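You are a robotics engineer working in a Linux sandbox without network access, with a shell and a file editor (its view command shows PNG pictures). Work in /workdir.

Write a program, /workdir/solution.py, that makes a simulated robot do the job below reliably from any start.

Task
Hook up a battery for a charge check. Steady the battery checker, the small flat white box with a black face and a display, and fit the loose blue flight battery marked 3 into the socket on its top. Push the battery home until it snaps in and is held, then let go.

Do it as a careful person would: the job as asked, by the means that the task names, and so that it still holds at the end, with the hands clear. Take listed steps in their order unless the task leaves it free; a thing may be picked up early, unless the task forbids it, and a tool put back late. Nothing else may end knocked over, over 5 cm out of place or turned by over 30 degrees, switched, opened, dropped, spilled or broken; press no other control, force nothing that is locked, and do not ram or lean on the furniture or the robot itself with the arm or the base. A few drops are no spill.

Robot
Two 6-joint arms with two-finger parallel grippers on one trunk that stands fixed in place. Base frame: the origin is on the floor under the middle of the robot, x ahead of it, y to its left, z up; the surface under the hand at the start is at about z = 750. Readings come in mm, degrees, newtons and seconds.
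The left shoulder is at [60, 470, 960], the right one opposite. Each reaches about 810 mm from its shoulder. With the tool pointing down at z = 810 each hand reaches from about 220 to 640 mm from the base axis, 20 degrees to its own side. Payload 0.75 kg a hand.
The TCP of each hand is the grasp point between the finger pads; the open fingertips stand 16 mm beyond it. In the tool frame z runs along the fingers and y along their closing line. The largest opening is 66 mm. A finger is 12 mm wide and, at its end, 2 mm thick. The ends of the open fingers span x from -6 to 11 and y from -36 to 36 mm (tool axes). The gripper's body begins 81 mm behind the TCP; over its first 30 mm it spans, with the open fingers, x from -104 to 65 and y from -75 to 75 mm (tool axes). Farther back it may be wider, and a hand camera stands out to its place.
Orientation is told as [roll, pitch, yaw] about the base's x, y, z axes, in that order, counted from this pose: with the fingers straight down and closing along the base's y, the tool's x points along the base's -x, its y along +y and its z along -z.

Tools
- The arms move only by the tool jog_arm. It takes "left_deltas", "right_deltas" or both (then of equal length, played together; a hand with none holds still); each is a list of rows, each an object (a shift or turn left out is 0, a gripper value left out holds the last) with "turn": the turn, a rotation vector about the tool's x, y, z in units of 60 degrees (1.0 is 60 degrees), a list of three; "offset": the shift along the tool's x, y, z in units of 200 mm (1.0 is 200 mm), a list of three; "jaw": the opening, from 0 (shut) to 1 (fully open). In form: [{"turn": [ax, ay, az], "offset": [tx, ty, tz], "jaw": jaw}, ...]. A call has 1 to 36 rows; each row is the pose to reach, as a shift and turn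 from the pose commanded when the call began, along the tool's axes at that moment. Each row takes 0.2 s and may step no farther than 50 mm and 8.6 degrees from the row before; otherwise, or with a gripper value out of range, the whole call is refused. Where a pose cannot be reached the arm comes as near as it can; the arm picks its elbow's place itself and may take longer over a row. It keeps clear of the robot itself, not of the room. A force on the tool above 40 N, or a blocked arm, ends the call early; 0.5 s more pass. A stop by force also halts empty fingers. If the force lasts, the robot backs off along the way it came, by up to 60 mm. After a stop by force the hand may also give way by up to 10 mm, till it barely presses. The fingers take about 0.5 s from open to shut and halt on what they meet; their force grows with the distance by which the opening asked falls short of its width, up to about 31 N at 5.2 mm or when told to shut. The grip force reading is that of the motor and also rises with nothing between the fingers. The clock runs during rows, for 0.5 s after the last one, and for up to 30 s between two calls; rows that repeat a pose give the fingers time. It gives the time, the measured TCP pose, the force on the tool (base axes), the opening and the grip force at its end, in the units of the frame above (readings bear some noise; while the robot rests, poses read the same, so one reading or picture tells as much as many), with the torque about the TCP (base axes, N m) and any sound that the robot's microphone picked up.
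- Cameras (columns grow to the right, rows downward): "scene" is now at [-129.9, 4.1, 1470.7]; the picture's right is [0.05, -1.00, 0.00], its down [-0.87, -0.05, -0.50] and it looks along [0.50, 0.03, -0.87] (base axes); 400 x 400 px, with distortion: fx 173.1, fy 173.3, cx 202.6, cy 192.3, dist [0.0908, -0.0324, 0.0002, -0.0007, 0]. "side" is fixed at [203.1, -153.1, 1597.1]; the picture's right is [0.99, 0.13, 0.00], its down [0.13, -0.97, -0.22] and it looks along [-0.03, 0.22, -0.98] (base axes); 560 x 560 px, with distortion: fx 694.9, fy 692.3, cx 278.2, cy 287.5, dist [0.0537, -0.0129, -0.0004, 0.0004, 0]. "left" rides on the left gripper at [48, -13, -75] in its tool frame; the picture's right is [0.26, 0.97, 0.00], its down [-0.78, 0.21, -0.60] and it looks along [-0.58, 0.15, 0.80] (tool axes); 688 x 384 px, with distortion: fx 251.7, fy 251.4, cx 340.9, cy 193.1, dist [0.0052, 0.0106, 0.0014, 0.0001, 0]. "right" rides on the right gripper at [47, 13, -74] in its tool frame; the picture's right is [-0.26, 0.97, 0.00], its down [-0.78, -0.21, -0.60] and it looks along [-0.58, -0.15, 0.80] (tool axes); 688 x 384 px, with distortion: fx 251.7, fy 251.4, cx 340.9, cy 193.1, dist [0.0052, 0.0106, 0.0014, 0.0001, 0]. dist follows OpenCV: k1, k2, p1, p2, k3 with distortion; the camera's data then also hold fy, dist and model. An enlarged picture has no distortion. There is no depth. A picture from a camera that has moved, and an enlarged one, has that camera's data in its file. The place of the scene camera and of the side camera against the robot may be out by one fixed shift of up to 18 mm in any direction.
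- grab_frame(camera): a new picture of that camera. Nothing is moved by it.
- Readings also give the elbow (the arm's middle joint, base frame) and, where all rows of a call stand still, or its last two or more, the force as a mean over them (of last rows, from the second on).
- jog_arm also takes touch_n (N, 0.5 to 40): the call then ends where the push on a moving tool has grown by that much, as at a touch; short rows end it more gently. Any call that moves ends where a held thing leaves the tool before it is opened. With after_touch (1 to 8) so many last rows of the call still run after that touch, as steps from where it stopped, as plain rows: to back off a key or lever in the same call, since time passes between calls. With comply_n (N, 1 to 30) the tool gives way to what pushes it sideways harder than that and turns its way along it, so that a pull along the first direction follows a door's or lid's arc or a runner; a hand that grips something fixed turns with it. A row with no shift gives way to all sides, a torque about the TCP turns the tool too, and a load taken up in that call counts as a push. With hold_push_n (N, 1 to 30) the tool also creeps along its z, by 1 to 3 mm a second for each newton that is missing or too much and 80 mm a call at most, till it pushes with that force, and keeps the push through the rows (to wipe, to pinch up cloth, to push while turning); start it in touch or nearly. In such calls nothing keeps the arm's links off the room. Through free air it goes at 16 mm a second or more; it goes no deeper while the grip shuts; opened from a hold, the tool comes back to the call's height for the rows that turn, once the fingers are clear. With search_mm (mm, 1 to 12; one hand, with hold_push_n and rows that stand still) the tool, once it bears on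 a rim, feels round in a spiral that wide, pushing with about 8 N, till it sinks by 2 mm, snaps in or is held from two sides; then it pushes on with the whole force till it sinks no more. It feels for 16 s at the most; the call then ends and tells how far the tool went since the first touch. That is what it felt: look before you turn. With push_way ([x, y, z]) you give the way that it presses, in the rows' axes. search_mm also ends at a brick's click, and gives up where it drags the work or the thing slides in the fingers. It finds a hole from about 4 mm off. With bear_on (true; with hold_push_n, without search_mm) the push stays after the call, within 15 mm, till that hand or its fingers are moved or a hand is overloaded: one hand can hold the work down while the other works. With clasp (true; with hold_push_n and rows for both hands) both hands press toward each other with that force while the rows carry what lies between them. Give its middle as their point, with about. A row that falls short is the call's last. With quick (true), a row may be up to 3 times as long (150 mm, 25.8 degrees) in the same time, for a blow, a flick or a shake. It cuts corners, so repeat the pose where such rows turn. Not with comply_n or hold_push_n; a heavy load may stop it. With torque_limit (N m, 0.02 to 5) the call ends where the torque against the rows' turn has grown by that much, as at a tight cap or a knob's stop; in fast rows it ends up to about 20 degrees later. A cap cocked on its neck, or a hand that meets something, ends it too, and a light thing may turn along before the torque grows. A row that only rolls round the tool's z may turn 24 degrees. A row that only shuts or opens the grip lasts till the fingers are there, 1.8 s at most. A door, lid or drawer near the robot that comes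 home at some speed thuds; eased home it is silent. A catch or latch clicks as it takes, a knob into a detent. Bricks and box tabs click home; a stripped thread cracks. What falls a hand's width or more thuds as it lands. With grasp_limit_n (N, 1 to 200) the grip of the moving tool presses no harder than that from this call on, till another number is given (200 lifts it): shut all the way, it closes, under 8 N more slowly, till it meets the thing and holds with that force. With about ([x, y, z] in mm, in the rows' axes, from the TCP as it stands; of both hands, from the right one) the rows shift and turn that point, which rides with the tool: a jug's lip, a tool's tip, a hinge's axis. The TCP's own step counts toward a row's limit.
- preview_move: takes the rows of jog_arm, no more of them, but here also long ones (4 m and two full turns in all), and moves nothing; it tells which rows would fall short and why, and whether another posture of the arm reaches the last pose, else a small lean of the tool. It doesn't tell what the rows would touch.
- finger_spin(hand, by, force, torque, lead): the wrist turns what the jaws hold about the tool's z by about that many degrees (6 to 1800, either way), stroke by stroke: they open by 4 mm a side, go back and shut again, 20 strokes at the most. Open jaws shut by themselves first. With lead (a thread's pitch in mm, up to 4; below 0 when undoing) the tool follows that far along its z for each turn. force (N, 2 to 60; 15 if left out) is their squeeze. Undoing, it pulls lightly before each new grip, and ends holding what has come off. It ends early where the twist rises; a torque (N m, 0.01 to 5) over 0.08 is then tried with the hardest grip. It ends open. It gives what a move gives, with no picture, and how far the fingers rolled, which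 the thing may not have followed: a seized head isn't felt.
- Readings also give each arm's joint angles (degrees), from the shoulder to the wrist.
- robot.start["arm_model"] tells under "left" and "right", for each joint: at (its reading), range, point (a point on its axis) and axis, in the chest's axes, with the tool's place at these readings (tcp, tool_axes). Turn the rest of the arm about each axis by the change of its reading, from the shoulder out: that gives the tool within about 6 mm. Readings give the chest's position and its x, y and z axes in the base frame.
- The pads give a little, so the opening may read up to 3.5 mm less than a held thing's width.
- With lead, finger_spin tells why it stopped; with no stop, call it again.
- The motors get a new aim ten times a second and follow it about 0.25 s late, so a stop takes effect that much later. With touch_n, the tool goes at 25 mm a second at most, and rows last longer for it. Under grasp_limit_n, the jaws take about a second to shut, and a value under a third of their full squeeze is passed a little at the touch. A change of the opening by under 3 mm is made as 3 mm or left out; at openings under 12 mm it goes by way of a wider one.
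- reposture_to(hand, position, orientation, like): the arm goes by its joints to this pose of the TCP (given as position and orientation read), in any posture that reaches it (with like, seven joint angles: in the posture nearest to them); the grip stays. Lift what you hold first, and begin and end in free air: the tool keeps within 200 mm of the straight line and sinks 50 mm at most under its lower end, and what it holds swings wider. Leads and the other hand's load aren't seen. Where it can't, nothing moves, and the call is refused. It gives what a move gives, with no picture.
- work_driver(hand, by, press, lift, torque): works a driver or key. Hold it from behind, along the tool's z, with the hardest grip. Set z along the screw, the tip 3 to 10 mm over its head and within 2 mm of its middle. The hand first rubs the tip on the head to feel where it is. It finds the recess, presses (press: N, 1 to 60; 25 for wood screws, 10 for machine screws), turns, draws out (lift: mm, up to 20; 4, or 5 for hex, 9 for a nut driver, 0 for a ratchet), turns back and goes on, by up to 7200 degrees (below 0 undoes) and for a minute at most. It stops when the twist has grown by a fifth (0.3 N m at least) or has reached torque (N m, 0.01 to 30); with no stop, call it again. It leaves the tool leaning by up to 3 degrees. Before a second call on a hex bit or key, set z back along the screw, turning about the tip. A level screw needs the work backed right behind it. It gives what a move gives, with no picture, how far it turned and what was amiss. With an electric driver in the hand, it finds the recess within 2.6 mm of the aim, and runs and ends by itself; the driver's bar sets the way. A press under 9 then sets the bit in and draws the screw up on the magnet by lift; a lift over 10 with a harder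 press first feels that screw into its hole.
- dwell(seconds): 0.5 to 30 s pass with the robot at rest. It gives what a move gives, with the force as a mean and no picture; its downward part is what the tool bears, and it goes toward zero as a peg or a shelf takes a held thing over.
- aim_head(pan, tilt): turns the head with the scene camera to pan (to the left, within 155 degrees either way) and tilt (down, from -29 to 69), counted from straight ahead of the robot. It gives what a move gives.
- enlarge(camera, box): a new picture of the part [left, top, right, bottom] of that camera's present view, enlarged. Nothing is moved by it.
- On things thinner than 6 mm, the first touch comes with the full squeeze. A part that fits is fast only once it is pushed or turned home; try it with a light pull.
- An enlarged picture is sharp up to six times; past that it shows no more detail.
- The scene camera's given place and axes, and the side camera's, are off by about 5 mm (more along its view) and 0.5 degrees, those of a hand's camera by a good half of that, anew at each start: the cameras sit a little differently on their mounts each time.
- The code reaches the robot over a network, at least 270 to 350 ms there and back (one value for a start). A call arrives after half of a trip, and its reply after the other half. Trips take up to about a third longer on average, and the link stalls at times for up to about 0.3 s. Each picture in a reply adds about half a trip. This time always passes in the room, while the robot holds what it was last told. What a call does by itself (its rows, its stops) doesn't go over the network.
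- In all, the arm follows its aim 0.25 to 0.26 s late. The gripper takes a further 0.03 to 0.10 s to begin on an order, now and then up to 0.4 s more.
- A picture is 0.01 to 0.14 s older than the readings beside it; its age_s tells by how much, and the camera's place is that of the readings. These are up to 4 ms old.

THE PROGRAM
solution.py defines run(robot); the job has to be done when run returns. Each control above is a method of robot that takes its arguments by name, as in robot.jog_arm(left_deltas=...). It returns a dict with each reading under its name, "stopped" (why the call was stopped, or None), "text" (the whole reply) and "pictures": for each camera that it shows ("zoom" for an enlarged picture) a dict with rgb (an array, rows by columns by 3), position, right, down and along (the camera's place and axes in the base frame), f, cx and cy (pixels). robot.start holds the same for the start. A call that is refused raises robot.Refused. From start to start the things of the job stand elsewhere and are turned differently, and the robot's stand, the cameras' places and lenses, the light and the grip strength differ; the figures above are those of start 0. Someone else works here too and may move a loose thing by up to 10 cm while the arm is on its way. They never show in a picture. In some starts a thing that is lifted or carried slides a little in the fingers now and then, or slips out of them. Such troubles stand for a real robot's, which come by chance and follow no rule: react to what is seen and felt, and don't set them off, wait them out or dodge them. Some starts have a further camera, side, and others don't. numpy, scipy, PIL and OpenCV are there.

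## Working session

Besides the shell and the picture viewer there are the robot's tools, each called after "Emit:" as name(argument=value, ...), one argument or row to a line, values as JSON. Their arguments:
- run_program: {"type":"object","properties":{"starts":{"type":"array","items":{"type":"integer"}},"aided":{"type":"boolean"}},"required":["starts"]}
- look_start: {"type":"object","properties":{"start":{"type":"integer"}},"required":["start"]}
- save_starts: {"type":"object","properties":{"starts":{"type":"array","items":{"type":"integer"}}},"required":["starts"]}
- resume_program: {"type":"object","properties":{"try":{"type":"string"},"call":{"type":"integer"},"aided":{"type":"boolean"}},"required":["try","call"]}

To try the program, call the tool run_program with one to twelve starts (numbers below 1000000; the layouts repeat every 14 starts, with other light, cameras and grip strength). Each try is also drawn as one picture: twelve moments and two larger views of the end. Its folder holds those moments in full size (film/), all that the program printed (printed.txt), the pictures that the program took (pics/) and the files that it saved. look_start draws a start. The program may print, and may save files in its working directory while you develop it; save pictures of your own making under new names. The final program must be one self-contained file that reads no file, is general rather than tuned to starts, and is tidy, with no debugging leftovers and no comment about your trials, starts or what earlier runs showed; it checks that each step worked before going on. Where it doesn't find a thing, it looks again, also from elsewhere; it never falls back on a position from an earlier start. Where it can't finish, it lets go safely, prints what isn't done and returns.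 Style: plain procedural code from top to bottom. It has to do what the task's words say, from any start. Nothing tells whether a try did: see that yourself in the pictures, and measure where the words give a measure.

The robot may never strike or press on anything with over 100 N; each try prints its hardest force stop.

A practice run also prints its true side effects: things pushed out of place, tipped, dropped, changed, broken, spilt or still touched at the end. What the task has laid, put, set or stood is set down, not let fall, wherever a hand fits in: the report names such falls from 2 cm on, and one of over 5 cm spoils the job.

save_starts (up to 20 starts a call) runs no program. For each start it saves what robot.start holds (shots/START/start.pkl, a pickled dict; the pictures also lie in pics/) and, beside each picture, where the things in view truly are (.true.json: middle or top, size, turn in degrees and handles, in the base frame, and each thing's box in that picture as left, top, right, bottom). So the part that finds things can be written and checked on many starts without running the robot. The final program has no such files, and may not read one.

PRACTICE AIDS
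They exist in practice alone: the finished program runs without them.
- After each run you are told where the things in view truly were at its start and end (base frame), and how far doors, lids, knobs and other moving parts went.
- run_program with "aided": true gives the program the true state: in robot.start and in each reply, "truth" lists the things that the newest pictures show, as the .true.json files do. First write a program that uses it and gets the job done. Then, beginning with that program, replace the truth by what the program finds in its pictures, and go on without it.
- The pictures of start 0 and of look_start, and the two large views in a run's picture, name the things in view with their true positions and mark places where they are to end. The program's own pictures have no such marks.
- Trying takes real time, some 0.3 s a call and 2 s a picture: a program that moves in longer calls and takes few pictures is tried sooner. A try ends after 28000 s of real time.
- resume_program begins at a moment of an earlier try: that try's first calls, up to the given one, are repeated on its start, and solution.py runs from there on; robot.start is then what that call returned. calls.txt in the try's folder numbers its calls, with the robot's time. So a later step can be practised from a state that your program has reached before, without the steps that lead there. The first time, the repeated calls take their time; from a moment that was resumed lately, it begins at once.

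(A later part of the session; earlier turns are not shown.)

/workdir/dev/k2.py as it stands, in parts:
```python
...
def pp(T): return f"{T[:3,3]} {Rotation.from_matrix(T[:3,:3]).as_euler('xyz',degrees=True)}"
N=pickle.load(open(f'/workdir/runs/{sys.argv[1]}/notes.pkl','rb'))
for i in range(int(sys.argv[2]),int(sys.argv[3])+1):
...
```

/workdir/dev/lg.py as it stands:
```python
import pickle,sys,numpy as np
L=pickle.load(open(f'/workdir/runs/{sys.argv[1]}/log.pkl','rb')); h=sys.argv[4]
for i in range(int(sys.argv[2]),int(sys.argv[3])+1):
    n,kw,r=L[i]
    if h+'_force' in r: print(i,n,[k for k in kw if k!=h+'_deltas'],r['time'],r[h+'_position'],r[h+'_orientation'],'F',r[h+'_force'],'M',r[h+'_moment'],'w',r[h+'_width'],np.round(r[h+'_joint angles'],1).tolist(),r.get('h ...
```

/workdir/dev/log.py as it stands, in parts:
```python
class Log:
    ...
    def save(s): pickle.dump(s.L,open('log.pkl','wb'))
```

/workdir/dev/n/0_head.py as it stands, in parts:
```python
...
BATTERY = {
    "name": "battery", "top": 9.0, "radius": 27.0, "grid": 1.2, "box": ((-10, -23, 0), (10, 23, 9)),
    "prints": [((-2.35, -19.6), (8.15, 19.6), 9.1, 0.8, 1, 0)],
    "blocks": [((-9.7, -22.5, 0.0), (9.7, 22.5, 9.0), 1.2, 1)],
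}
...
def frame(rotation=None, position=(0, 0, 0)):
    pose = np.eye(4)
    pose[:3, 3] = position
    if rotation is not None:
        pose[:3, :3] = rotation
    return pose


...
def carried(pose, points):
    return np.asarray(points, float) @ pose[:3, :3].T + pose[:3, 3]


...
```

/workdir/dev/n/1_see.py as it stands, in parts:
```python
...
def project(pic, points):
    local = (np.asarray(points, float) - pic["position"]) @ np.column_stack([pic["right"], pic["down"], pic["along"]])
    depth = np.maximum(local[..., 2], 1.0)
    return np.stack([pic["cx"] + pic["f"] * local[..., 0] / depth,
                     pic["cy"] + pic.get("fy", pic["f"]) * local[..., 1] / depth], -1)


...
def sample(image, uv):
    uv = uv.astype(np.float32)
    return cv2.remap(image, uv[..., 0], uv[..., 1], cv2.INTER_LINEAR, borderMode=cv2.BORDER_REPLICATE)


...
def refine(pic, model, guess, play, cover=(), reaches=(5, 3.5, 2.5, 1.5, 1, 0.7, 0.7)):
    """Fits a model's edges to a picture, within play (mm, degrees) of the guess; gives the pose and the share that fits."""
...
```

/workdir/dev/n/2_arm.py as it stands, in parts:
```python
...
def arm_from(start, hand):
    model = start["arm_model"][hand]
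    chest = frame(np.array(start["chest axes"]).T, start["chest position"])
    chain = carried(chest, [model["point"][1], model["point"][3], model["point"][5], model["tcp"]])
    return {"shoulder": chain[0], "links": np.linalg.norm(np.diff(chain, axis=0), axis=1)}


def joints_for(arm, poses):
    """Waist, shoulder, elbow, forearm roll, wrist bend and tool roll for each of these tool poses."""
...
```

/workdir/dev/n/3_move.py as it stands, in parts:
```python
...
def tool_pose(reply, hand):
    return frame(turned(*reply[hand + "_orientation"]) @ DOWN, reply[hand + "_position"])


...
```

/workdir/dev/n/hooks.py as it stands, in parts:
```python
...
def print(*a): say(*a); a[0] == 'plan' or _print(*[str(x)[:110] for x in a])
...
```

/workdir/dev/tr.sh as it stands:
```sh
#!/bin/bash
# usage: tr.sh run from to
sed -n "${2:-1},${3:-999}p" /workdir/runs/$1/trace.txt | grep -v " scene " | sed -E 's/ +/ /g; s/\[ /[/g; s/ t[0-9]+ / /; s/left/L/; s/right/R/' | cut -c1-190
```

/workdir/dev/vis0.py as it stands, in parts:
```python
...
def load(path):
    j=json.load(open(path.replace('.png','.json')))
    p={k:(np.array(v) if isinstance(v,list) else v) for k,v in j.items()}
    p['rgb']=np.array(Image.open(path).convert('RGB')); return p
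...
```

```bash
cd /workdir; sed -n 1,45p runs/019_start0/trace.txt | sed -E 's/ +/ /g; s/\[ /[/g' | cut -c1-330; python3 dev/lg.py 019_start0 20 48 left | cut -c1-150 | tail -16
```

```text
-- carry_on c0
0 c1 t0 scene C0.88 [255.2 -105.7 751.9] [-0.2 0.1 119.2]
1 c2 t0 scene C0.95 [254.4 -105.6 753.6] [-0.5 0.2 119.2]
2 c3 t0 scene B0.63 [306.3 108.8 750.1] [-0. 0. -90.7]
3 c4 t0 scene B0.65 [306.4 109. 750.1] [0. 0. -90.3]
plan left (-90, 0) 29 23 True [-49.5 22.8 30. ] [138.5 -38.3 40. ]
-- grasp c5 left (-90, 0)
4 c8 t18 left B0.72 [301.2 93.5 748.1] [0.8 0.8 -89.1] tip [-14.8 7.1 71.6]
5 c10 t21 left B0.89 [301.3 94.4 749.8] [1.2 0.3 -88.9] tip [-1. -2.8 28.9]
6 c13 t24 left B0.88 [301.5 94.7 749.9] [1.1 -0.1 -89. ] tip [0.4 -2.7 17.2]
touch left [7.5 5.7 3.3 0.6 0.5 0.5 0.3] Fz [5 5 5 9 13 15 20]
7 c21 t33 left B0.96 [301.2 94.7 749.1] [1. -0.6 -89. ] tip [-0.6 -2.2 1. ]
depth left -1.3
8 c25 t38 left B0.94 [301.6 95. 750.1] [0.8 -1. -89. ] tip [-0.8 -2.9 0.4]
9 c28 t42 left B0.93 [301.8 95.1 750.5] [0.8 -1.2 -89. ] tip [0.2 -3.6 2.6]
-- raise_to_carry c29
10 c33 t50 left B0.83 [324.1 279.1 800.7] [0. -2.3 -67. ] tip [-0.9 -3. 5.5]
-- steady c33 right
11 c35 t55 right C0.77 [253.6 -117.7 736.4] [-0.4 1.5 116.9] tip [-24.6 11.3 98.4]
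12 c38 t60 right C0.93 [251.7 -118.9 734.7] [0.3 2. 117.3] tip [-35.6 20. 54.3]
13 c41 t63 right C0.94 [250.9 -119.1 734.5] [0.3 2. 117.4] tip [-34. 20.5 39.3]
touch right [10.6 10.4 10.3 9.9 9.8] Fz [9 12 15 19 24]
14 c47 t70 right C0.93 [250.9 -117.8 733.9] [0.4 1.9 117.6] tip [-32.1 16. 34.7]
depth right -12.1
-- bring_over c47
 ! 48 ['stopped in row 24 (left hand): the held thing left the tool; the commanded pose is now the measured one']
Setback: the left arm was held up (stopped in row 24 (left hand): the held thing left the tool; the commanded pose is now the measured one)
-- draw_back c48
-- carry_on c60
15 c61 t99 scene C0.89 [255.9 -104.6 752. ] [-0.2 0.1 119.6]
16 c62 t99 scene C0.92 [255.3 -104.5 753.5] [-0.4 0.2 119.6]
17 c64 t99 scene B0.40 [309.4 80.5 750.2] [0. 0. -142.7]
18 c65 t99 scene B0.51 [309.5 80.8 750.3] [0. 0. -142.5]
19 c66 t99 scene B0.30 [464. 145.2 750. ] [0. -0. -177.3]
20 c67 t99 scene B0.25 [464.3 144.8 750.1] [0. 0. -179.6]
21 c68 t99 scene B0.27 [231.5 -131. 749.9] [-0. 0. 27.3]
22 c69 t99 scene B0.25 [229.7 -128.4 750. ] [-0. 0. 31.7]
23 c70 t99 scene B0.38 [309.4 80.4 750.2] [0. 0. -142.6]
24 c71 t99 scene B0.44 [309.5 80.8 750.3] [0. 0. -142.5]
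25 c72 t99 scene B0.42 [309.6 80.5 750.1] [0. 0. -142.4]
26 c73 t99 scene B0.44 [309.5 80.8 750.3] [0. 0. -142.5]
27 c74 t99 scene B0.24 [252.8 -59.2 750. ] [0. -0. 121.2]
28 c75 t99 scene B0.29 [458.7 144.5 750. ] [-0. -0. 0.4]
29 c76 t99 scene B0.27 [464.3 144.2 750.1] [0. -0. -178.9]
30 c77 t99 scene B0.23 [247.5 -147.2 749.9] [-0. -0. -147.3]
27 jog_arm [] 41.6 [293.0, 95.1, 769.0] [1.0, 0.7, -179.1] F [-2.3, 2.9, -7.4] M [-0.31, -0.29, -0.04] w 40.0 [58.2, 34.3, 0.0, 98.8, -0.1, 45.6, -120
29 jog_arm [] 43.9 [294.1, 95.0, 770.0] [1.2, 0.5, -178.7] F [1.0, -2.6, -1.5] M [-0.07, -0.13, -0.02] w 18.9 [58.0, 34.3, 0.0, 98.8, 0.2, 45.6, -120.
30 jog_arm [] 45.5 [294.7, 94.4, 781.8] [1.4, 0.7, -178.7] F [3.3, -4.0, -9.6] M [-0.39, -0.18, 0.03] w 18.9 [58.0, 32.8, 0.0, 98.7, 0.1, 46.9, -120.9
31 jog_arm [] 47.5 [293.3, 96.7, 812.8] [0.8, 0.4, -178.7] F [-0.2, 1.5, -9.0] M [-0.3, -0.27, -0.02] w 18.9 [58.0, 29.0, 0.0, 98.0, 0.1, 52.0, -120.9
32 jog_arm [] 50.5 [316.0, 277.5, 822.1] [2.0, 0.3, -157.3] F [10.0, -8.6, -6.4] M [0.32, 0.26, -0.06] w 18.9 [36.5, 10.4, 0.0, 127.6, 1.1, 40.2, -121
34 jog_arm ['right_deltas'] 54.9 [315.7, 278.4, 822.1] [2.0, 0.3, -157.2] F [8.5, -6.7, -6.3] M [0.23, 0.21, -0.05] w 18.9 [36.4, 10.3, 0.0, 127.7, 1.
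36 jog_arm ['right_deltas'] 58.3 [315.6, 278.6, 822.3] [2.0, 0.3, -157.2] F [6.7, -6.3, -6.1] M [0.16, 0.16, -0.02] w 18.9 [36.3, 10.2, 0.0, 127.8, 1.
37 jog_arm ['right_deltas'] 59.7 [315.5, 278.7, 822.4] [2.1, 0.3, -157.2] F [6.9, -6.1, -5.9] M [0.17, 0.14, -0.01] w 18.9 [36.3, 10.2, 0.0, 127.8, 1.
39 jog_arm ['right_deltas'] 61.8 [315.5, 278.8, 822.5] [2.1, 0.3, -157.2] F [6.0, -4.7, -6.2] M [0.16, 0.1, -0.03] w 18.9 [36.3, 10.1, 0.0, 127.9, 1.1
40 jog_arm ['right_deltas'] 63.3 [315.5, 278.8, 822.6] [2.1, 0.4, -157.2] F [4.8, -5.0, -5.9] M [0.11, 0.11, -0.03] w 18.9 [36.3, 10.1, 0.0, 127.9, 1.
42 jog_arm ['right_deltas'] 65.3 [315.7, 278.8, 822.8] [2.1, 0.4, -157.1] F [5.4, -4.0, -4.9] M [0.11, 0.08, -0.02] w 18.9 [36.3, 10.0, 0.0, 127.9, 1.
43 jog_arm ['right_deltas'] 66.5 [315.7, 278.8, 822.9] [2.2, 0.4, -157.1] F [5.3, -4.3, -4.9] M [0.08, 0.07, -0.02] w 18.9 [36.3, 10.0, 0.0, 127.9, 1.
44 jog_arm ['right_deltas'] 67.7 [315.7, 278.8, 823.0] [2.2, 0.4, -157.1] F [4.1, -3.5, -4.7] M [0.07, 0.05, -0.01] w 18.9 [36.3, 10.0, 0.0, 127.9, 1.
45 jog_arm ['right_deltas'] 68.9 [315.8, 278.8, 823.1] [2.2, 0.4, -157.1] F [4.2, -4.5, -5.1] M [0.1, 0.07, -0.04] w 18.9 [36.3, 10.0, 0.0, 127.9, 1.2
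46 jog_arm ['right_deltas'] 70.2 [315.8, 278.8, 823.2] [2.2, 0.4, -157.1] F [4.1, -3.3, -4.5] M [0.05, 0.06, -0.03] w 18.9 [36.3, 10.0, 0.0, 127.9, 1.
48 jog_arm [] 76.8 [338.1, 71.0, 824.9] [-0.4, -1.2, -51.3] F [-5.0, 6.3, -0.8] M [-0.28, -0.29, 0.0] w 0.0 [55.0, 35.0, 0.0, 84.5, 0.3, 59.4, 3.5] 
```

```bash
cd /workdir; dev/tr.sh 019_start2 | head -70; echo; dev/tr.sh 019_start3 | tail -22
```

```text
-- carry_on c0
13 c18 L B0.00 [297.5 34.3 754.7] [-0.1 1.8 94.4] tip [38.3 -40.3 154.9]
14 c21 L B0.94 [292.3 34.2 754.9] [0.1 0.1 -85.7] tip [-4.8 34.4 153.5]
15 c22 L B1.00 [292.6 34.8 751.4] [-0.2 -0.4 -85.7] tip [-2.9 33.4 157.2]
plan R (-90, 12) 27 21 True [-29.7 36.4 29.8] [-130. -23.9 -161.3]
-- grasp c23 R (-90, 12)
16 c26 R B0.80 [290.3 56. 756.2] [-1. -0. -90.] tip [22.2 0.6 61.5]
17 c28 R B1.00 [291.6 55.9 754.9] [-2.2 0.9 -89.5] tip [0.1 -5.1 34.9]
18 c30 R B1.00 [292.9 55.5 755.2] [-3.1 1.6 -89.6] tip [-0.9 -3.9 20.5]
touch R [5.8 5.6 2.7 -2.1 -2.4 -2.5 -2.8] Fz [4 5 4 4 8 9 12]
19 c38 R B1.00 [294.1 55.1 754.8] [-3.5 2.1 -89.8] tip [0.1 -3.9 -1.3]
depth R 2.9
20 c42 R B1.00 [293.1 55.7 752.8] [-3.4 2.4 -89.8] tip [0.9 -0.8 1.2]
21 c45 R B1.00 [293.2 55.4 752.6] [-3.7 2.6 -89.8] tip [1. -5.9 1.3]
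22 c48 R B1.00 [293.1 55.6 752.8] [-3.5 2.5 -89.8] tip [0.1 -2. 3.2]
-- raise_to_carry c49
23 c55 R B0.80 [327. -281.6 795.9] [-1.7 -0.5 -120.5] tip [3.1 -2.4 2.6]
-- steady c55 L
24 c57 L C0.72 [299. -34.4 742.2] [0. 2.7 10.5] tip [-33.2 13.5 90.4]
25 c60 L C0.91 [301.6 -34.5 736.7] [0.2 3.1 10.1] tip [-40.4 23.4 55.3]
26 c63 L C0.97 [302.9 -35.9 736.7] [-0.1 3.2 10. ] tip [-35.1 23.5 38.9]
touch L [7.6 7.5 7.3 6.9 6.7] Fz [8 9 10 13 13]
27 c69 L C0.87 [303.5 -36.3 737.9] [0.3 3.1 10.1] tip [-32.4 17.1 28.3]
depth L -7.1
-- bring_over c69
28 c72 R C0.76 B0.74 C [284.2 -42.5 757.3] 4.8 rel [19.4 -17.5 27.8] [-3.6 -1.7 0.6] tip [24.2 -20.7 30.7] F [-11. -12. 3.]
-- lay c72
29 c75 R C0.81 B0.72 C [286.4 -43.3 756.9] 4.6 rel [-2.5 -3.8 14.1] [0.1 0.5 0.2] tip [2.3 -7.1 16.9] F [10.1 11.6 -6. ]
30 c78 R C0.77 B0.71 C [286.3 -43.5 756.9] 4.7 rel [0.5 -6.3 15.2] [0.2 0.1 -0.1] tip [5.5 -9.8 17.9] F [10.8 12.5 -7.1]
31 c81 R C0.83 B0.72 C [286.6 -44.1 756.4] 4.6 rel [-0.2 -3.5 5.3] [-0.5 0.2 0.3] tip [4.9 -7.1 8.3] F [-10.3 -11.8 3.5]
32 c84 R C0.92 B0.72 C [286.4 -45.3 756.5] 2.6 rel [0.1 -0.2 6. ] [0. 0.2 1.9] tip [5. -3.4 8.9] F [4. 4. -8.1]
33 c87 R C0.84 B0.74 C [286.2 -45.3 756.6] 2.7 rel [-1.9 -3.2 5.1] [-0. 0.5 -0.1] tip [2.9 -6.5 8. ] F [12.2 14.8 -7.3]
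34 c90 R C0.83 B0.88 C [286.2 -45.5 756.1] 2.7 rel [0.2 -1.2 4.3] [-3.1 2.3 0.7] tip [5.6 -4.2 8.7] F [-7.7 -11.1 3.4]
35 c93 R C0.80 B0.89 C [287.4 -46. 756. ] 2.5 rel [-1.6 -2.7 5.3] [0.1 1.4 -0. ] tip [3.6 -6.1 9.3] F [11.5 12.1 -8.9]
Setback: the battery does not line up with the socket
-- draw_back c93
-- raise_to_carry c94
-- carry_on c102
38 c105 R B0.86 [313.1 -266.3 815.5] [4.2 2.6 -18.3] tip [5. -3. 3.3]
plan R (-90, 12) 24 21 True [-29.1 32.9 32.5] [-134.4 7.2 173. ]
39 c106 R B0.88 [313.1 -266.3 815.7] [4.5 2.6 -18.3] tip [5. -3. 3.2]
-- steady c106 L
40 c108 L C0.89 [299.1 -38.4 748.3] [-0.6 2. 9.4] tip [-29.8 26. 74.8]
41 c111 L C0.83 [299.4 -35.3 747. ] [0.3 0.9 9.2] tip [-34.8 21.1 50. ]
42 c114 L C0.75 [299.5 -34.6 746.6] [0.7 0.6 9.2] tip [-33.2 19.8 37.7]
touch L [9.7 6.2 3.7 1.7 -0.3 -0.8 -1. -1.4] Fz [4 6 6 7 9 9 12 13]
43 c123 L C0.65 [300.1 -34.2 746.1] [1.6 0.2 9.4] tip [-34.8 18.9 20.1]
depth L -6.0
-- bring_over c123
44 c125 R C0.96 B0.88 C [285.5 -46.2 756.6] 2.9 rel [1.1 -33.7 34. ] [-2.8 -2. 0.6] tip [6.5 -36.8 38.2] F [-9. -12.1 2.3]
-- lay c125
45 c128 R C0.82 B0.90 C [286.9 -47.1 756.3] 2.9 rel [-1.5 -4.2 15.8] [-0. 0.3 -0. ] tip [3.8 -7.7 19.1] F [0.2 0.2 -5.8]
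46 c131 R C0.78 B0.89 C [287.4 -47.8 755.9] 3.0 rel [-1. -5.9 4.8] [-0.1 0.5 -0.2] tip [4.4 -9.3 8.4] F [-8.6 -11. 2.4]
47 c134 R C0.86 B0.88 C [287.3 -48.2 756.1] 3.0 rel [-0.5 -3.5 7.8] [0. -0.2 0.4] tip [4.9 -6.4 11.3] F [8.7 11.5 -9.1]
48 c137 R C0.86 B0.89 C [287.6 -48.2 755.8] 3.1 rel [0.2 -2.6 4.9] [0.1 0.1 -0.3] tip [5.5 -5.8 8.7] F [-4.1 -5.3 3.2]
49 c140 R C0.74 B0.89 C [288. -47.8 755.5] 4.1 rel [-0.1 -1.6 2.5] [0.6 -0. -0.7] tip [5.3 -5. 6.4] F [-1.3 0.1 5.4]
-- push_home c140
50 c141 R C0.82 B0.89 C [288. -47.7 755.4] 4.1 rel [-0.1 -1.7 2.3] [0.7 0. -0.7] tip [5.2 -5. 6.4] F [-1.3 0.1 5.4]
51 c143 R C0.77 B0.89 C [288.2 -47.6 755.4] 4.2 rel [0.2 -1.4 2.2] [1. -0. -0.6] tip [5.6 -5.1 6.1] F [-1.4 1.1 8.2]
52 c145 R C0.75 B0.89 C [288.9 -47.4 755.3] 4.9 rel [0.5 -1.4 1.9] [1.1 -0.1 -1. ] tip [5.5 -4.8 5.6] F [-2.3 -1.3 15.4]
 ! 146 ['heard: snap']
53 c147 R C0.76 B0.89 C [289.5 -46.6 755.2] 5.5 rel [-0.1 -1.6 1.3] [1.4 -0.2 -1.2] tip [5.2 -5.2 5.2] F [-5.6 -5.1 17.8]
letgo [-0.1 -0.5 -0.1] [0.3 -1.1 -0.5] [-0.2 -3.3 8.3] [0.1 -0.5 10.9] [-0.4 -1.5 35.6]
54 c153 R C0.77 B1.00 C [287.8 -45.9 756.2] 5.6 rel [0. -1.8 1.7] [0.8 0.4 -1.1] tip [5.4 -5.9 39.9] F [0.5 -0.2 -9.4]
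Setback: the battery is not seen to be held
-- draw_back c153
-- carry_on c163
-- draw_back c166
The battery is home and held; the display is lit.
cpu 35

depth R -3.2
-- bring_over c45
14 c48 L C0.70 B1.00 C [282.7 -3.5 751. ] 80.1 rel [-2.3 -12.3 30.8] [-1.4 0.4 -4. ] tip [-2.2 -15.4 36.4] F [16.8 10.3 1.5]
-- lay c48
15 c51 L C0.93 B1.00 C [283.7 -3.5 750.7] 80.2 rel [-0.3 -4.9 14.6] [-0.2 0.1 0.2] tip [0.1 -7.5 20.2] F [-4.3 -3.4 -4.2]
16 c54 L C0.95 B1.00 C [283.8 -3.6 750.7] 80.3 rel [-1.2 -4.9 7.9] [-0.1 0.4 -0.3] tip [-0.5 -7.7 13.4] F [4.5 3. 4.7]
17 c57 L C0.95 B1.00 C [284.3 -3.2 750.3] 80.4 rel [0.3 -1.9 4.8] [-0.1 0. 0.3] tip [0.5 -4.6 10.5] F [-11.6 -7.4 -5.2]
18 c60 L C0.99 B1.00 C [284.3 -3.6 750.4] 80.4 rel [0.5 -2.2 2.1] [0.2 0.1 -0.3] tip [1.3 -5. 7.8] F [8.7 6.9 3.3]
-- push_home c60
19 c61 L C1.00 B1.00 C [284.3 -3.5 750.4] 80.4 rel [0.5 -2.3 2. ] [0.2 0.1 -0.2] tip [1.2 -4.9 7.8] F [8.7 6.9 3.3]
20 c63 L C1.00 B1.00 C [284.4 -3.4 750.7] 80.3 rel [-0. -2.8 1.6] [0. 0. -0.2] tip [0.5 -5.5 7. ] F [6.6 5.2 6.2]
21 c65 L C1.00 B1.00 C [284.5 -3.6 750.7] 80.3 rel [-0.5 -3.1 1.2] [-0.1 0.2 -0.2] tip [0.1 -5.9 6.5] F [9.2 7. 11.7]
 ! 66 ['heard: snap']
22 c67 L C1.00 B1.00 C [285.8 -5. 750.5] 79.9 rel [0.1 -2.4 0.4] [-0.2 0.5 -0.1] tip [0.7 -4.9 6.1] F [6.7 6.1 16.1]
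letgo [0.2 0. 0.1] [0.6 0.5 -0.1] [-0.3 3.8 6.9] [1.2 1.4 12.5] [0.6 0. 35.4]
23 c73 L C0.84 B0.99 C [283.9 -4.6 750.6] 79.8 rel [0. -2.3 1.8] [-0.8 0.4 -0. ] tip [0.4 -5.6 42. ] F [2.7 0.9 -8.6]
Setback: the battery is not seen to be held
-- draw_back c73
-- carry_on c82
-- draw_back c85
The battery is home and held; the display is lit.
cpu 10
```

```bash
cd /workdir; grep -n " left B" runs/019_start0/trace.txt | sed -n 8,12p | cut -c1-120; python3 - <<'E'
import pickle,cv2,numpy as np
from PIL import Image
N=pickle.load(open('/workdir/runs/019_start0/notes.pkl','rb'))
idx=[i for i,n in enumerate(N) if 'left' in n[2]][7:11]+[3,18]
print([N[i][2] for i in idx])
ims=[cv2.imdecode(N[i][0]['rgb'],1) for i in idx]
ims=[cv2.resize(m,(int(m.shape[1]*384/m.shape[0]),384)) for m in ims]
r1=np.hstack(ims[:2]); r2=np.hstack(ims[2:3]+[m[:, 20:364] for m in ims[4:]])
Image.fromarray(np.vstack([r1,r2[:,:r1.shape[1]]])).save('/tmp/m.jpg',quality=90)
E
cat > dev/k6.py <<'E'
import pickle,sys,numpy as np,glob
src=''.join(open(f).read() for f in sorted(glob.glob('/workdir/dev/n/[0-4]*.py'))); exec(src)
np.set_printoptions(precision=2,suppress=True,linewidth=200)
run,h,a,b=sys.argv[1],sys.argv[2],int(sys.argv[3]),int(sys.argv[4])
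L=pickle.load(open(f'/workdir/runs/{run}/log.pkl','rb')); st=L[0][2]
arm=arm_from(st,h); aim=tool_pose(st,h); q0=None;a0=None
for i,(n,kw,r) in enumerate(L[1:],1):
    if n=='jog_arm' and h+'_deltas' in kw:
        row=kw[h+'_deltas'][-1]
        aim=aim@frame(Rotation.from_rotvec(np.array(row['turn'])*60,degrees=True).as_matrix(),np.array(row['offset'])*200)
        if r['stopped']: aim=tool_pose(r,h)
        qa,q=joints_for(arm,[aim,tool_pose(r,h)])
        if a<=i<=b: print(i,r['time'],'daim',qa-a0,'dq',q-q0,'lead',qa-q)
        q0,a0=q,qa
E
python3 dev/k6.py 019_start2 right 76 93
```

```text
46:31 c80 t135 left B0.31 [321.7  60.5 749.3] [  0.2   0.8 -52.8] tip [-11.9  21.5 147.6]
47:32 c81 t135 left B0.28 [311.   54.  747.9] [  -0.    -0.1 -142. ] tip [-33.1  -8.1 149.3]
48:33 c84 t148 left B0.39 [298.4  67.1 755.3] [  -0.3    0.2 -141.8] tip [ -5.5  34.7 142.7]
49:34 c85 t148 left B0.59 [298.9  68.1 753.1] [   0.4    0.5 -141.7] tip [ -5.2  36.8 144.5]
52:35 c88 t158 left B0.52 [299.7  71.  751.5] [  -0.4    0.1 -141.7] tip [ 0.7 -7.5 55.9]
['31 c80 t135 left B0.31', '32 c81 t135 left B0.28', '33 c84 t148 left B0.39', '34 c85 t148 left B0.59', '3 c4 t0 scene B0.65', '18 c65 t99 scene B0.51']
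76 140.5 daim [-0.19  0.61  0.31 -0.55 -0.39  0.43] dq [-0.18  0.14  0.26 -0.52 -0.31  0.36] lead [-0.07  2.19  0.94  0.36 -0.52 -0.28]
77 141.9 daim [ 0.    0.15  0.05  0.   -0.05 -0.22] dq [-0.05  0.28  0.31 -0.09 -0.41 -0.2 ] lead [-0.02  2.06  0.68  0.45 -0.16 -0.3 ]
79 144.4 daim [ 0.42 -3.15 -0.86 -0.   -0.94  0.16] dq [ 0.14 -0.11  0.08  0.25 -0.98 -0.1 ] lead [ 0.26 -0.98 -0.26  0.2  -0.13 -0.04]
80 145.8 daim [ 0.18 -1.02 -0.34 -0.28  0.23  0.19] dq [ 0.28 -1.39 -0.7  -0.67  0.33  0.37] lead [ 0.16 -0.61  0.09  0.59 -0.23 -0.22]
82 148.3 daim [ 0.    2.35  0.93  0.54 -0.76  0.  ] dq [ 0.08  0.1   0.56  0.17 -0.75  0.25] lead [ 0.08  1.63  0.46  0.95 -0.24 -0.47]
83 149.7 daim [-0.19  0.23 -0.52  0.21 -0.   -0.28] dq [-0.01  0.2  -0.07  0.28 -0.06 -0.18] lead [-0.1   1.66  0.01  0.88 -0.17 -0.57]
85 152.0 daim [ 0.26  0.53  1.51 -0.64 -1.04  2.32] dq [ 0.11  0.26  0.56 -0.48 -0.59  2.34] lead [ 0.06  1.92  0.95  0.72 -0.63 -0.59]
86 153.4 daim [-0.16  0.22  0.49  0.25 -0.42 -0.3 ] dq [ 0.02  0.34  0.8   0.33 -0.41 -0.4 ] lead [-0.12  1.8   0.65  0.64 -0.63 -0.49]
88 155.8 daim [ 0.   -2.03 -0.7  -0.46 -0.18  0.24] dq [-0.11  0.04  0.03 -0.57 -0.6   0.5 ] lead [-0.02 -0.27 -0.08  0.75 -0.21 -0.75]
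89 157.2 daim [ 0.24 -0.41 -0.23  0.11  0.47 -0.3 ] dq [ 0.18 -0.23 -0.42  0.12  0.18 -0.36] lead [ 0.04 -0.45  0.1   0.75  0.09 -0.68]
91 159.5 daim [-0.19  3.94  5.05  2.06 -6.55 -1.78] dq [-0.17  1.64  4.26  1.92 -6.02 -1.92] lead [ 0.02  1.86  0.89  0.89 -0.44 -0.54]
92 160.9 daim [ 0.1   0.49  0.3   0.14 -0.18  0.14] dq [-0.03  0.53  0.59  0.48 -0.34 -0.23] lead [ 0.15  1.82  0.61  0.56 -0.27 -0.18]Traceback (most recent call last):
  File "<stdin>", line 9, in <module>
    return _nx.concatenate(arrs, 0, dtype=dtype, casting=casting)
           ~~~~~~~~~~~~~~~^^^^^^^^^^^^^^^^^^^^^^^^^^^^^^^^^^^^^^^
ValueError: all the input array dimensions except for the concatenation axis must match exactly, but along dimension 1, the array at index 0 has size 1382 and the array at index 1 has size 1379
```

View /tmp/m.jpg

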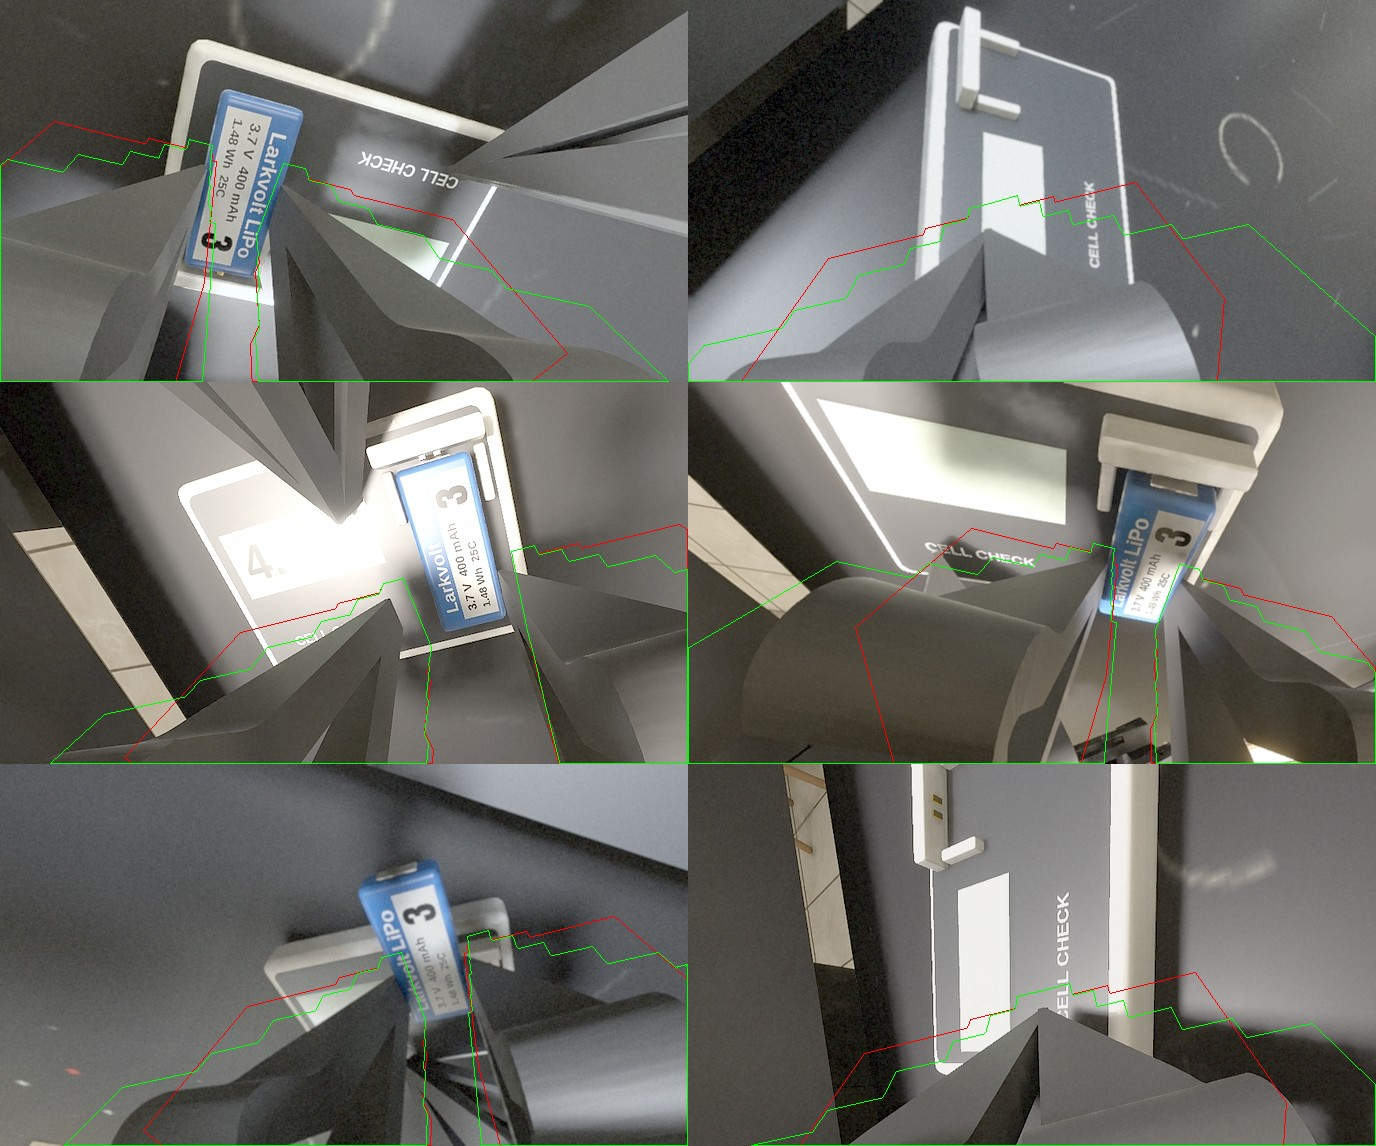

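```bash
cd /workdir; cat > dev/raw.py <<'E'
import pickle,cv2,numpy as np,sys
from PIL import Image
N=pickle.load(open(f'/workdir/runs/{sys.argv[1]}/notes.pkl','rb'))
idx=[int(a) for a in sys.argv[2:]]; W=Image.new('RGB',(2*560,(len(idx)+1)//2*313))
for k,i in enumerate(idx):
    m=cv2.imdecode(N[i][0]['rgb'],1); m=cv2.resize(m,(int(m.shape[1]*313/m.shape[0]),313),interpolation=cv2.INTER_AREA)
    cv2.putText(m,N[i][2],(3,308),0,.45,(255,255,0),1); W.paste(Image.fromarray(m),(k%2*560,k//2*313))
W.save('/tmp/m.jpg',quality=90)
E
python3 dev/raw.py 019_start0 34 35 10 18
```

```text
(no output)
```

View /tmp/m.jpg

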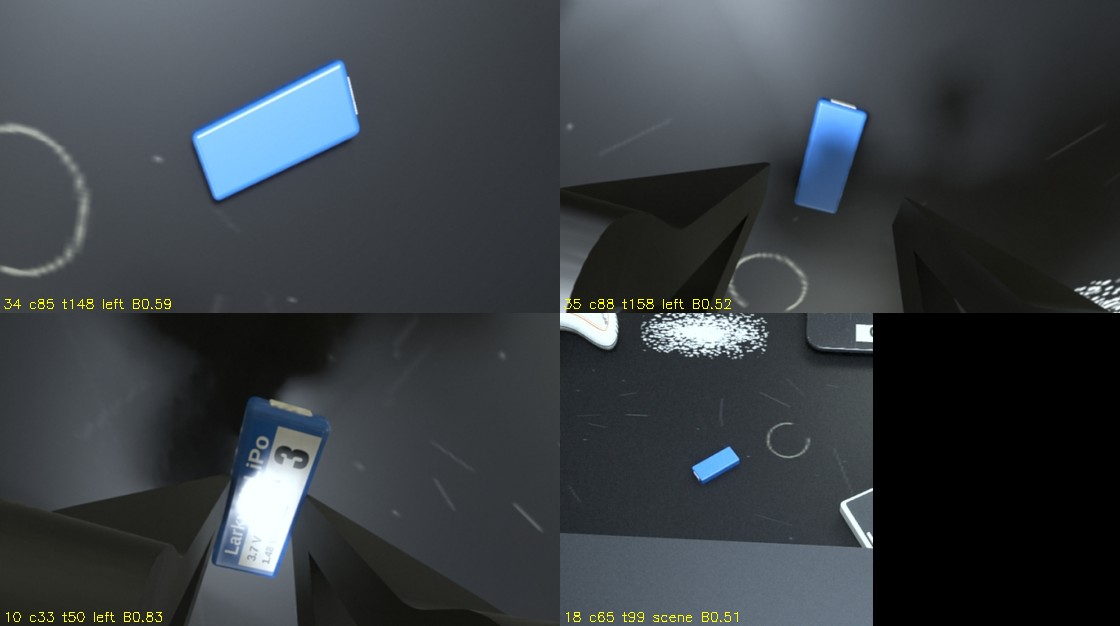

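```bash
cd /workdir; ls shots | wc -l; cat > dev/k7.py <<'E'
import pickle,sys,numpy as np,glob
src=''.join(open(f).read() for f in sorted(glob.glob('/workdir/dev/n/[0-4]*.py'))); exec(src)
np.set_printoptions(precision=2,suppress=True,linewidth=200)
def blueness(pic, pose, x, z):
    uv = project(pic, carried(pose, [(x, y, z) for y in np.linspace(-17, 17, 18)]))
    red, _, blue = sample(pic["rgb"], uv[None])[0].astype(float).T
    return np.mean((blue - red) / (blue + red + 10))
PLAIN=dict(BATTERY,prints=[]); EDGE=dict(BATTERY,prints=[],top=19.4,blocks=[((-4.5,-22.5,0),(4.5,22.5,19.4),1.2,1)])
for run in sorted(glob.glob('/workdir/runs/01[679]*')):
    N=pickle.load(open(run+'/notes.pkl','rb')); seen={}
    for i,(pic,fits,text,reply) in enumerate(N):
        if 'B' in fits and fits['B'][1]>0.45:
            cam=text.split()[3]; key=(cam, run[-10:]=='019_start0' and i>15)
            pic=dict(pic,rgb=cv2.imdecode(pic['rgb'],1)); P=fits['B'][0]
            row=[fits['B'][1],blueness(pic,P,-5,9),blueness(pic,P,4,9)]
            if len(seen.get(key,[]))<2: row+=[refine(pic,PLAIN,P,(8,8,2,.5,.5,8))[1],refine(pic,EDGE,P,(8,8,2,.5,.5,8))[1]]
            else: row+=[np.nan]*2
            seen.setdefault(key,[]).append(row)
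    for k,v in seen.items():
        v=np.array(v); print(run[-10:],k,len(v),'score',np.percentile(v[:,0],[0,50]),'band',np.percentile(v[:,1],[0,50]),'label',np.percentile(v[:,2],[50,100]),'diff',np.percentile(v[:,1]-v[:,2],[0,50,100]),'plain/edge',np.nanmax(v[:,3:],0))
E
python3 dev/k7.py; python3 - <<'E'
import pickle
s=pickle.load(open('/workdir/shots/2/start.pkl','rb')); print(s['pictures'].keys())
E
python3 dev/raw.py 019_start2 2 3 13 15
```

```text
20
016_start0 ('scene', False) 24 score [0.57 0.63] band [0.14 0.15] label [0.04 0.04] diff [0.1  0.11 0.13] plain/edge [0.53 0.29]
016_start0 ('left', False) 47 score [0.84 0.95] band [0.1  0.15] label [-0.01  0.01] diff [0.1  0.15 0.23] plain/edge [1.   0.25]
016_start1 ('scene', False) 2 score [0.8  0.81] band [0.16 0.16] label [-0.03 -0.03] diff [0.19 0.19 0.2 ] plain/edge [0.89 0.42]
016_start1 ('left', False) 18 score [0.63 0.98] band [0.02 0.21] label [-0.04 -0.  ] diff [0.02 0.25 0.34] plain/edge [1.   0.36]
017_start0 ('scene', False) 4 score [0.57 0.61] band [0.12 0.14] label [0.04 0.04] diff [0.08 0.1  0.11] plain/edge [0.53 0.29]
017_start0 ('left', False) 18 score [0.72 0.94] band [0.   0.19] label [0.01 0.02] diff [0.   0.18 0.27] plain/edge [0.95 0.36]
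017_start0 ('right', False) 30 score [0.81 0.92] band [0.13 0.2 ] label [0.   0.02] diff [0.14 0.19 0.29] plain/edge [0.89 0.34]
017_start2 ('scene', False) 10 score [0.51 0.57] band [0.04 0.08] label [-0.04 -0.03] diff [0.08 0.12 0.16] plain/edge [0.51 0.44]
017_start2 ('left', False) 31 score [0.77 0.9 ] band [0.04 0.09] label [-0.07 -0.01] diff [0.06 0.17 0.27] plain/edge [1.   0.36]
017_start2 ('right', False) 18 score [0.78 0.91] band [0.1  0.15] label [-0.04 -0.02] diff [0.13 0.2  0.41] plain/edge [1.   0.49]
017_start3 ('scene', False) 12 score [0.54 0.62] band [0.07 0.08] label [-0.01 -0.  ] diff [0.08 0.09 0.09] plain/edge [0.65 0.27]
017_start3 ('left', False) 76 score [0.85 1.  ] band [0.14 0.25] label [-0.05  0.02] diff [0.15 0.3  0.33] plain/edge [1.   0.39]
017_start4 ('scene', False) 4 score [0.58 0.64] band [0.08 0.08] label [-0.  0.] diff [0.08 0.08 0.11] plain/edge [0.87 0.42]
017_start4 ('left', False) 27 score [0.74 0.91] band [0.01 0.21] label [-0.04 -0.  ] diff [0.01 0.25 0.3 ] plain/edge [0.93 0.37]
019_start0 ('scene', False) 2 score [0.63 0.64] band [0.14 0.15] label [0.04 0.04] diff [0.1  0.11 0.11] plain/edge [0.53 0.29]
019_start0 ('left', False) 7 score [0.72 0.89] band [0.   0.18] label [-0.    0.02] diff [0.   0.19 0.27] plain/edge [0.93 0.35]
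019_start0 ('scene', True) 15 score [0.45 0.48] band [0.41 0.41] label [0.41 0.41] diff [0.   0.01 0.01] plain/edge [0.85 0.45]
019_start0 ('left', True) 38 score [0.46 0.53] band [0.03 0.41] label [0.42 0.44] diff [-0.02 -0.01  0.03] plain/edge [1.   0.51]
019_start2 ('scene', False) 6 score [0.52 0.53] band [0.08 0.09] label [-0.04 -0.04] diff [0.12 0.13 0.16] plain/edge [0.51 0.44]
019_start2 ('left', False) 2 score [0.94 0.97] band [0.05 0.09] label [-0.01 -0.01] diff [0.06 0.1  0.15] plain/edge [1.   0.35]
019_start2 ('right', False) 29 score [0.71 0.89] band [0.1  0.14] label [-0.07 -0.04] diff [0.14 0.22 0.38] plain/edge [1.   0.51]
019_start3 ('scene', False) 2 score [0.55 0.58] band [0.08 0.09] label [-0. -0.] diff [0.09 0.09 0.09] plain/edge [0.65 0.27]
019_start3 ('left', False) 16 score [0.97 1.  ] band [0.2  0.26] label [-0.04  0.03] diff [0.21 0.29 0.32] plain/edge [1.  0.4]
dict_keys(['scene', 'right', 'left', 'side'])
```

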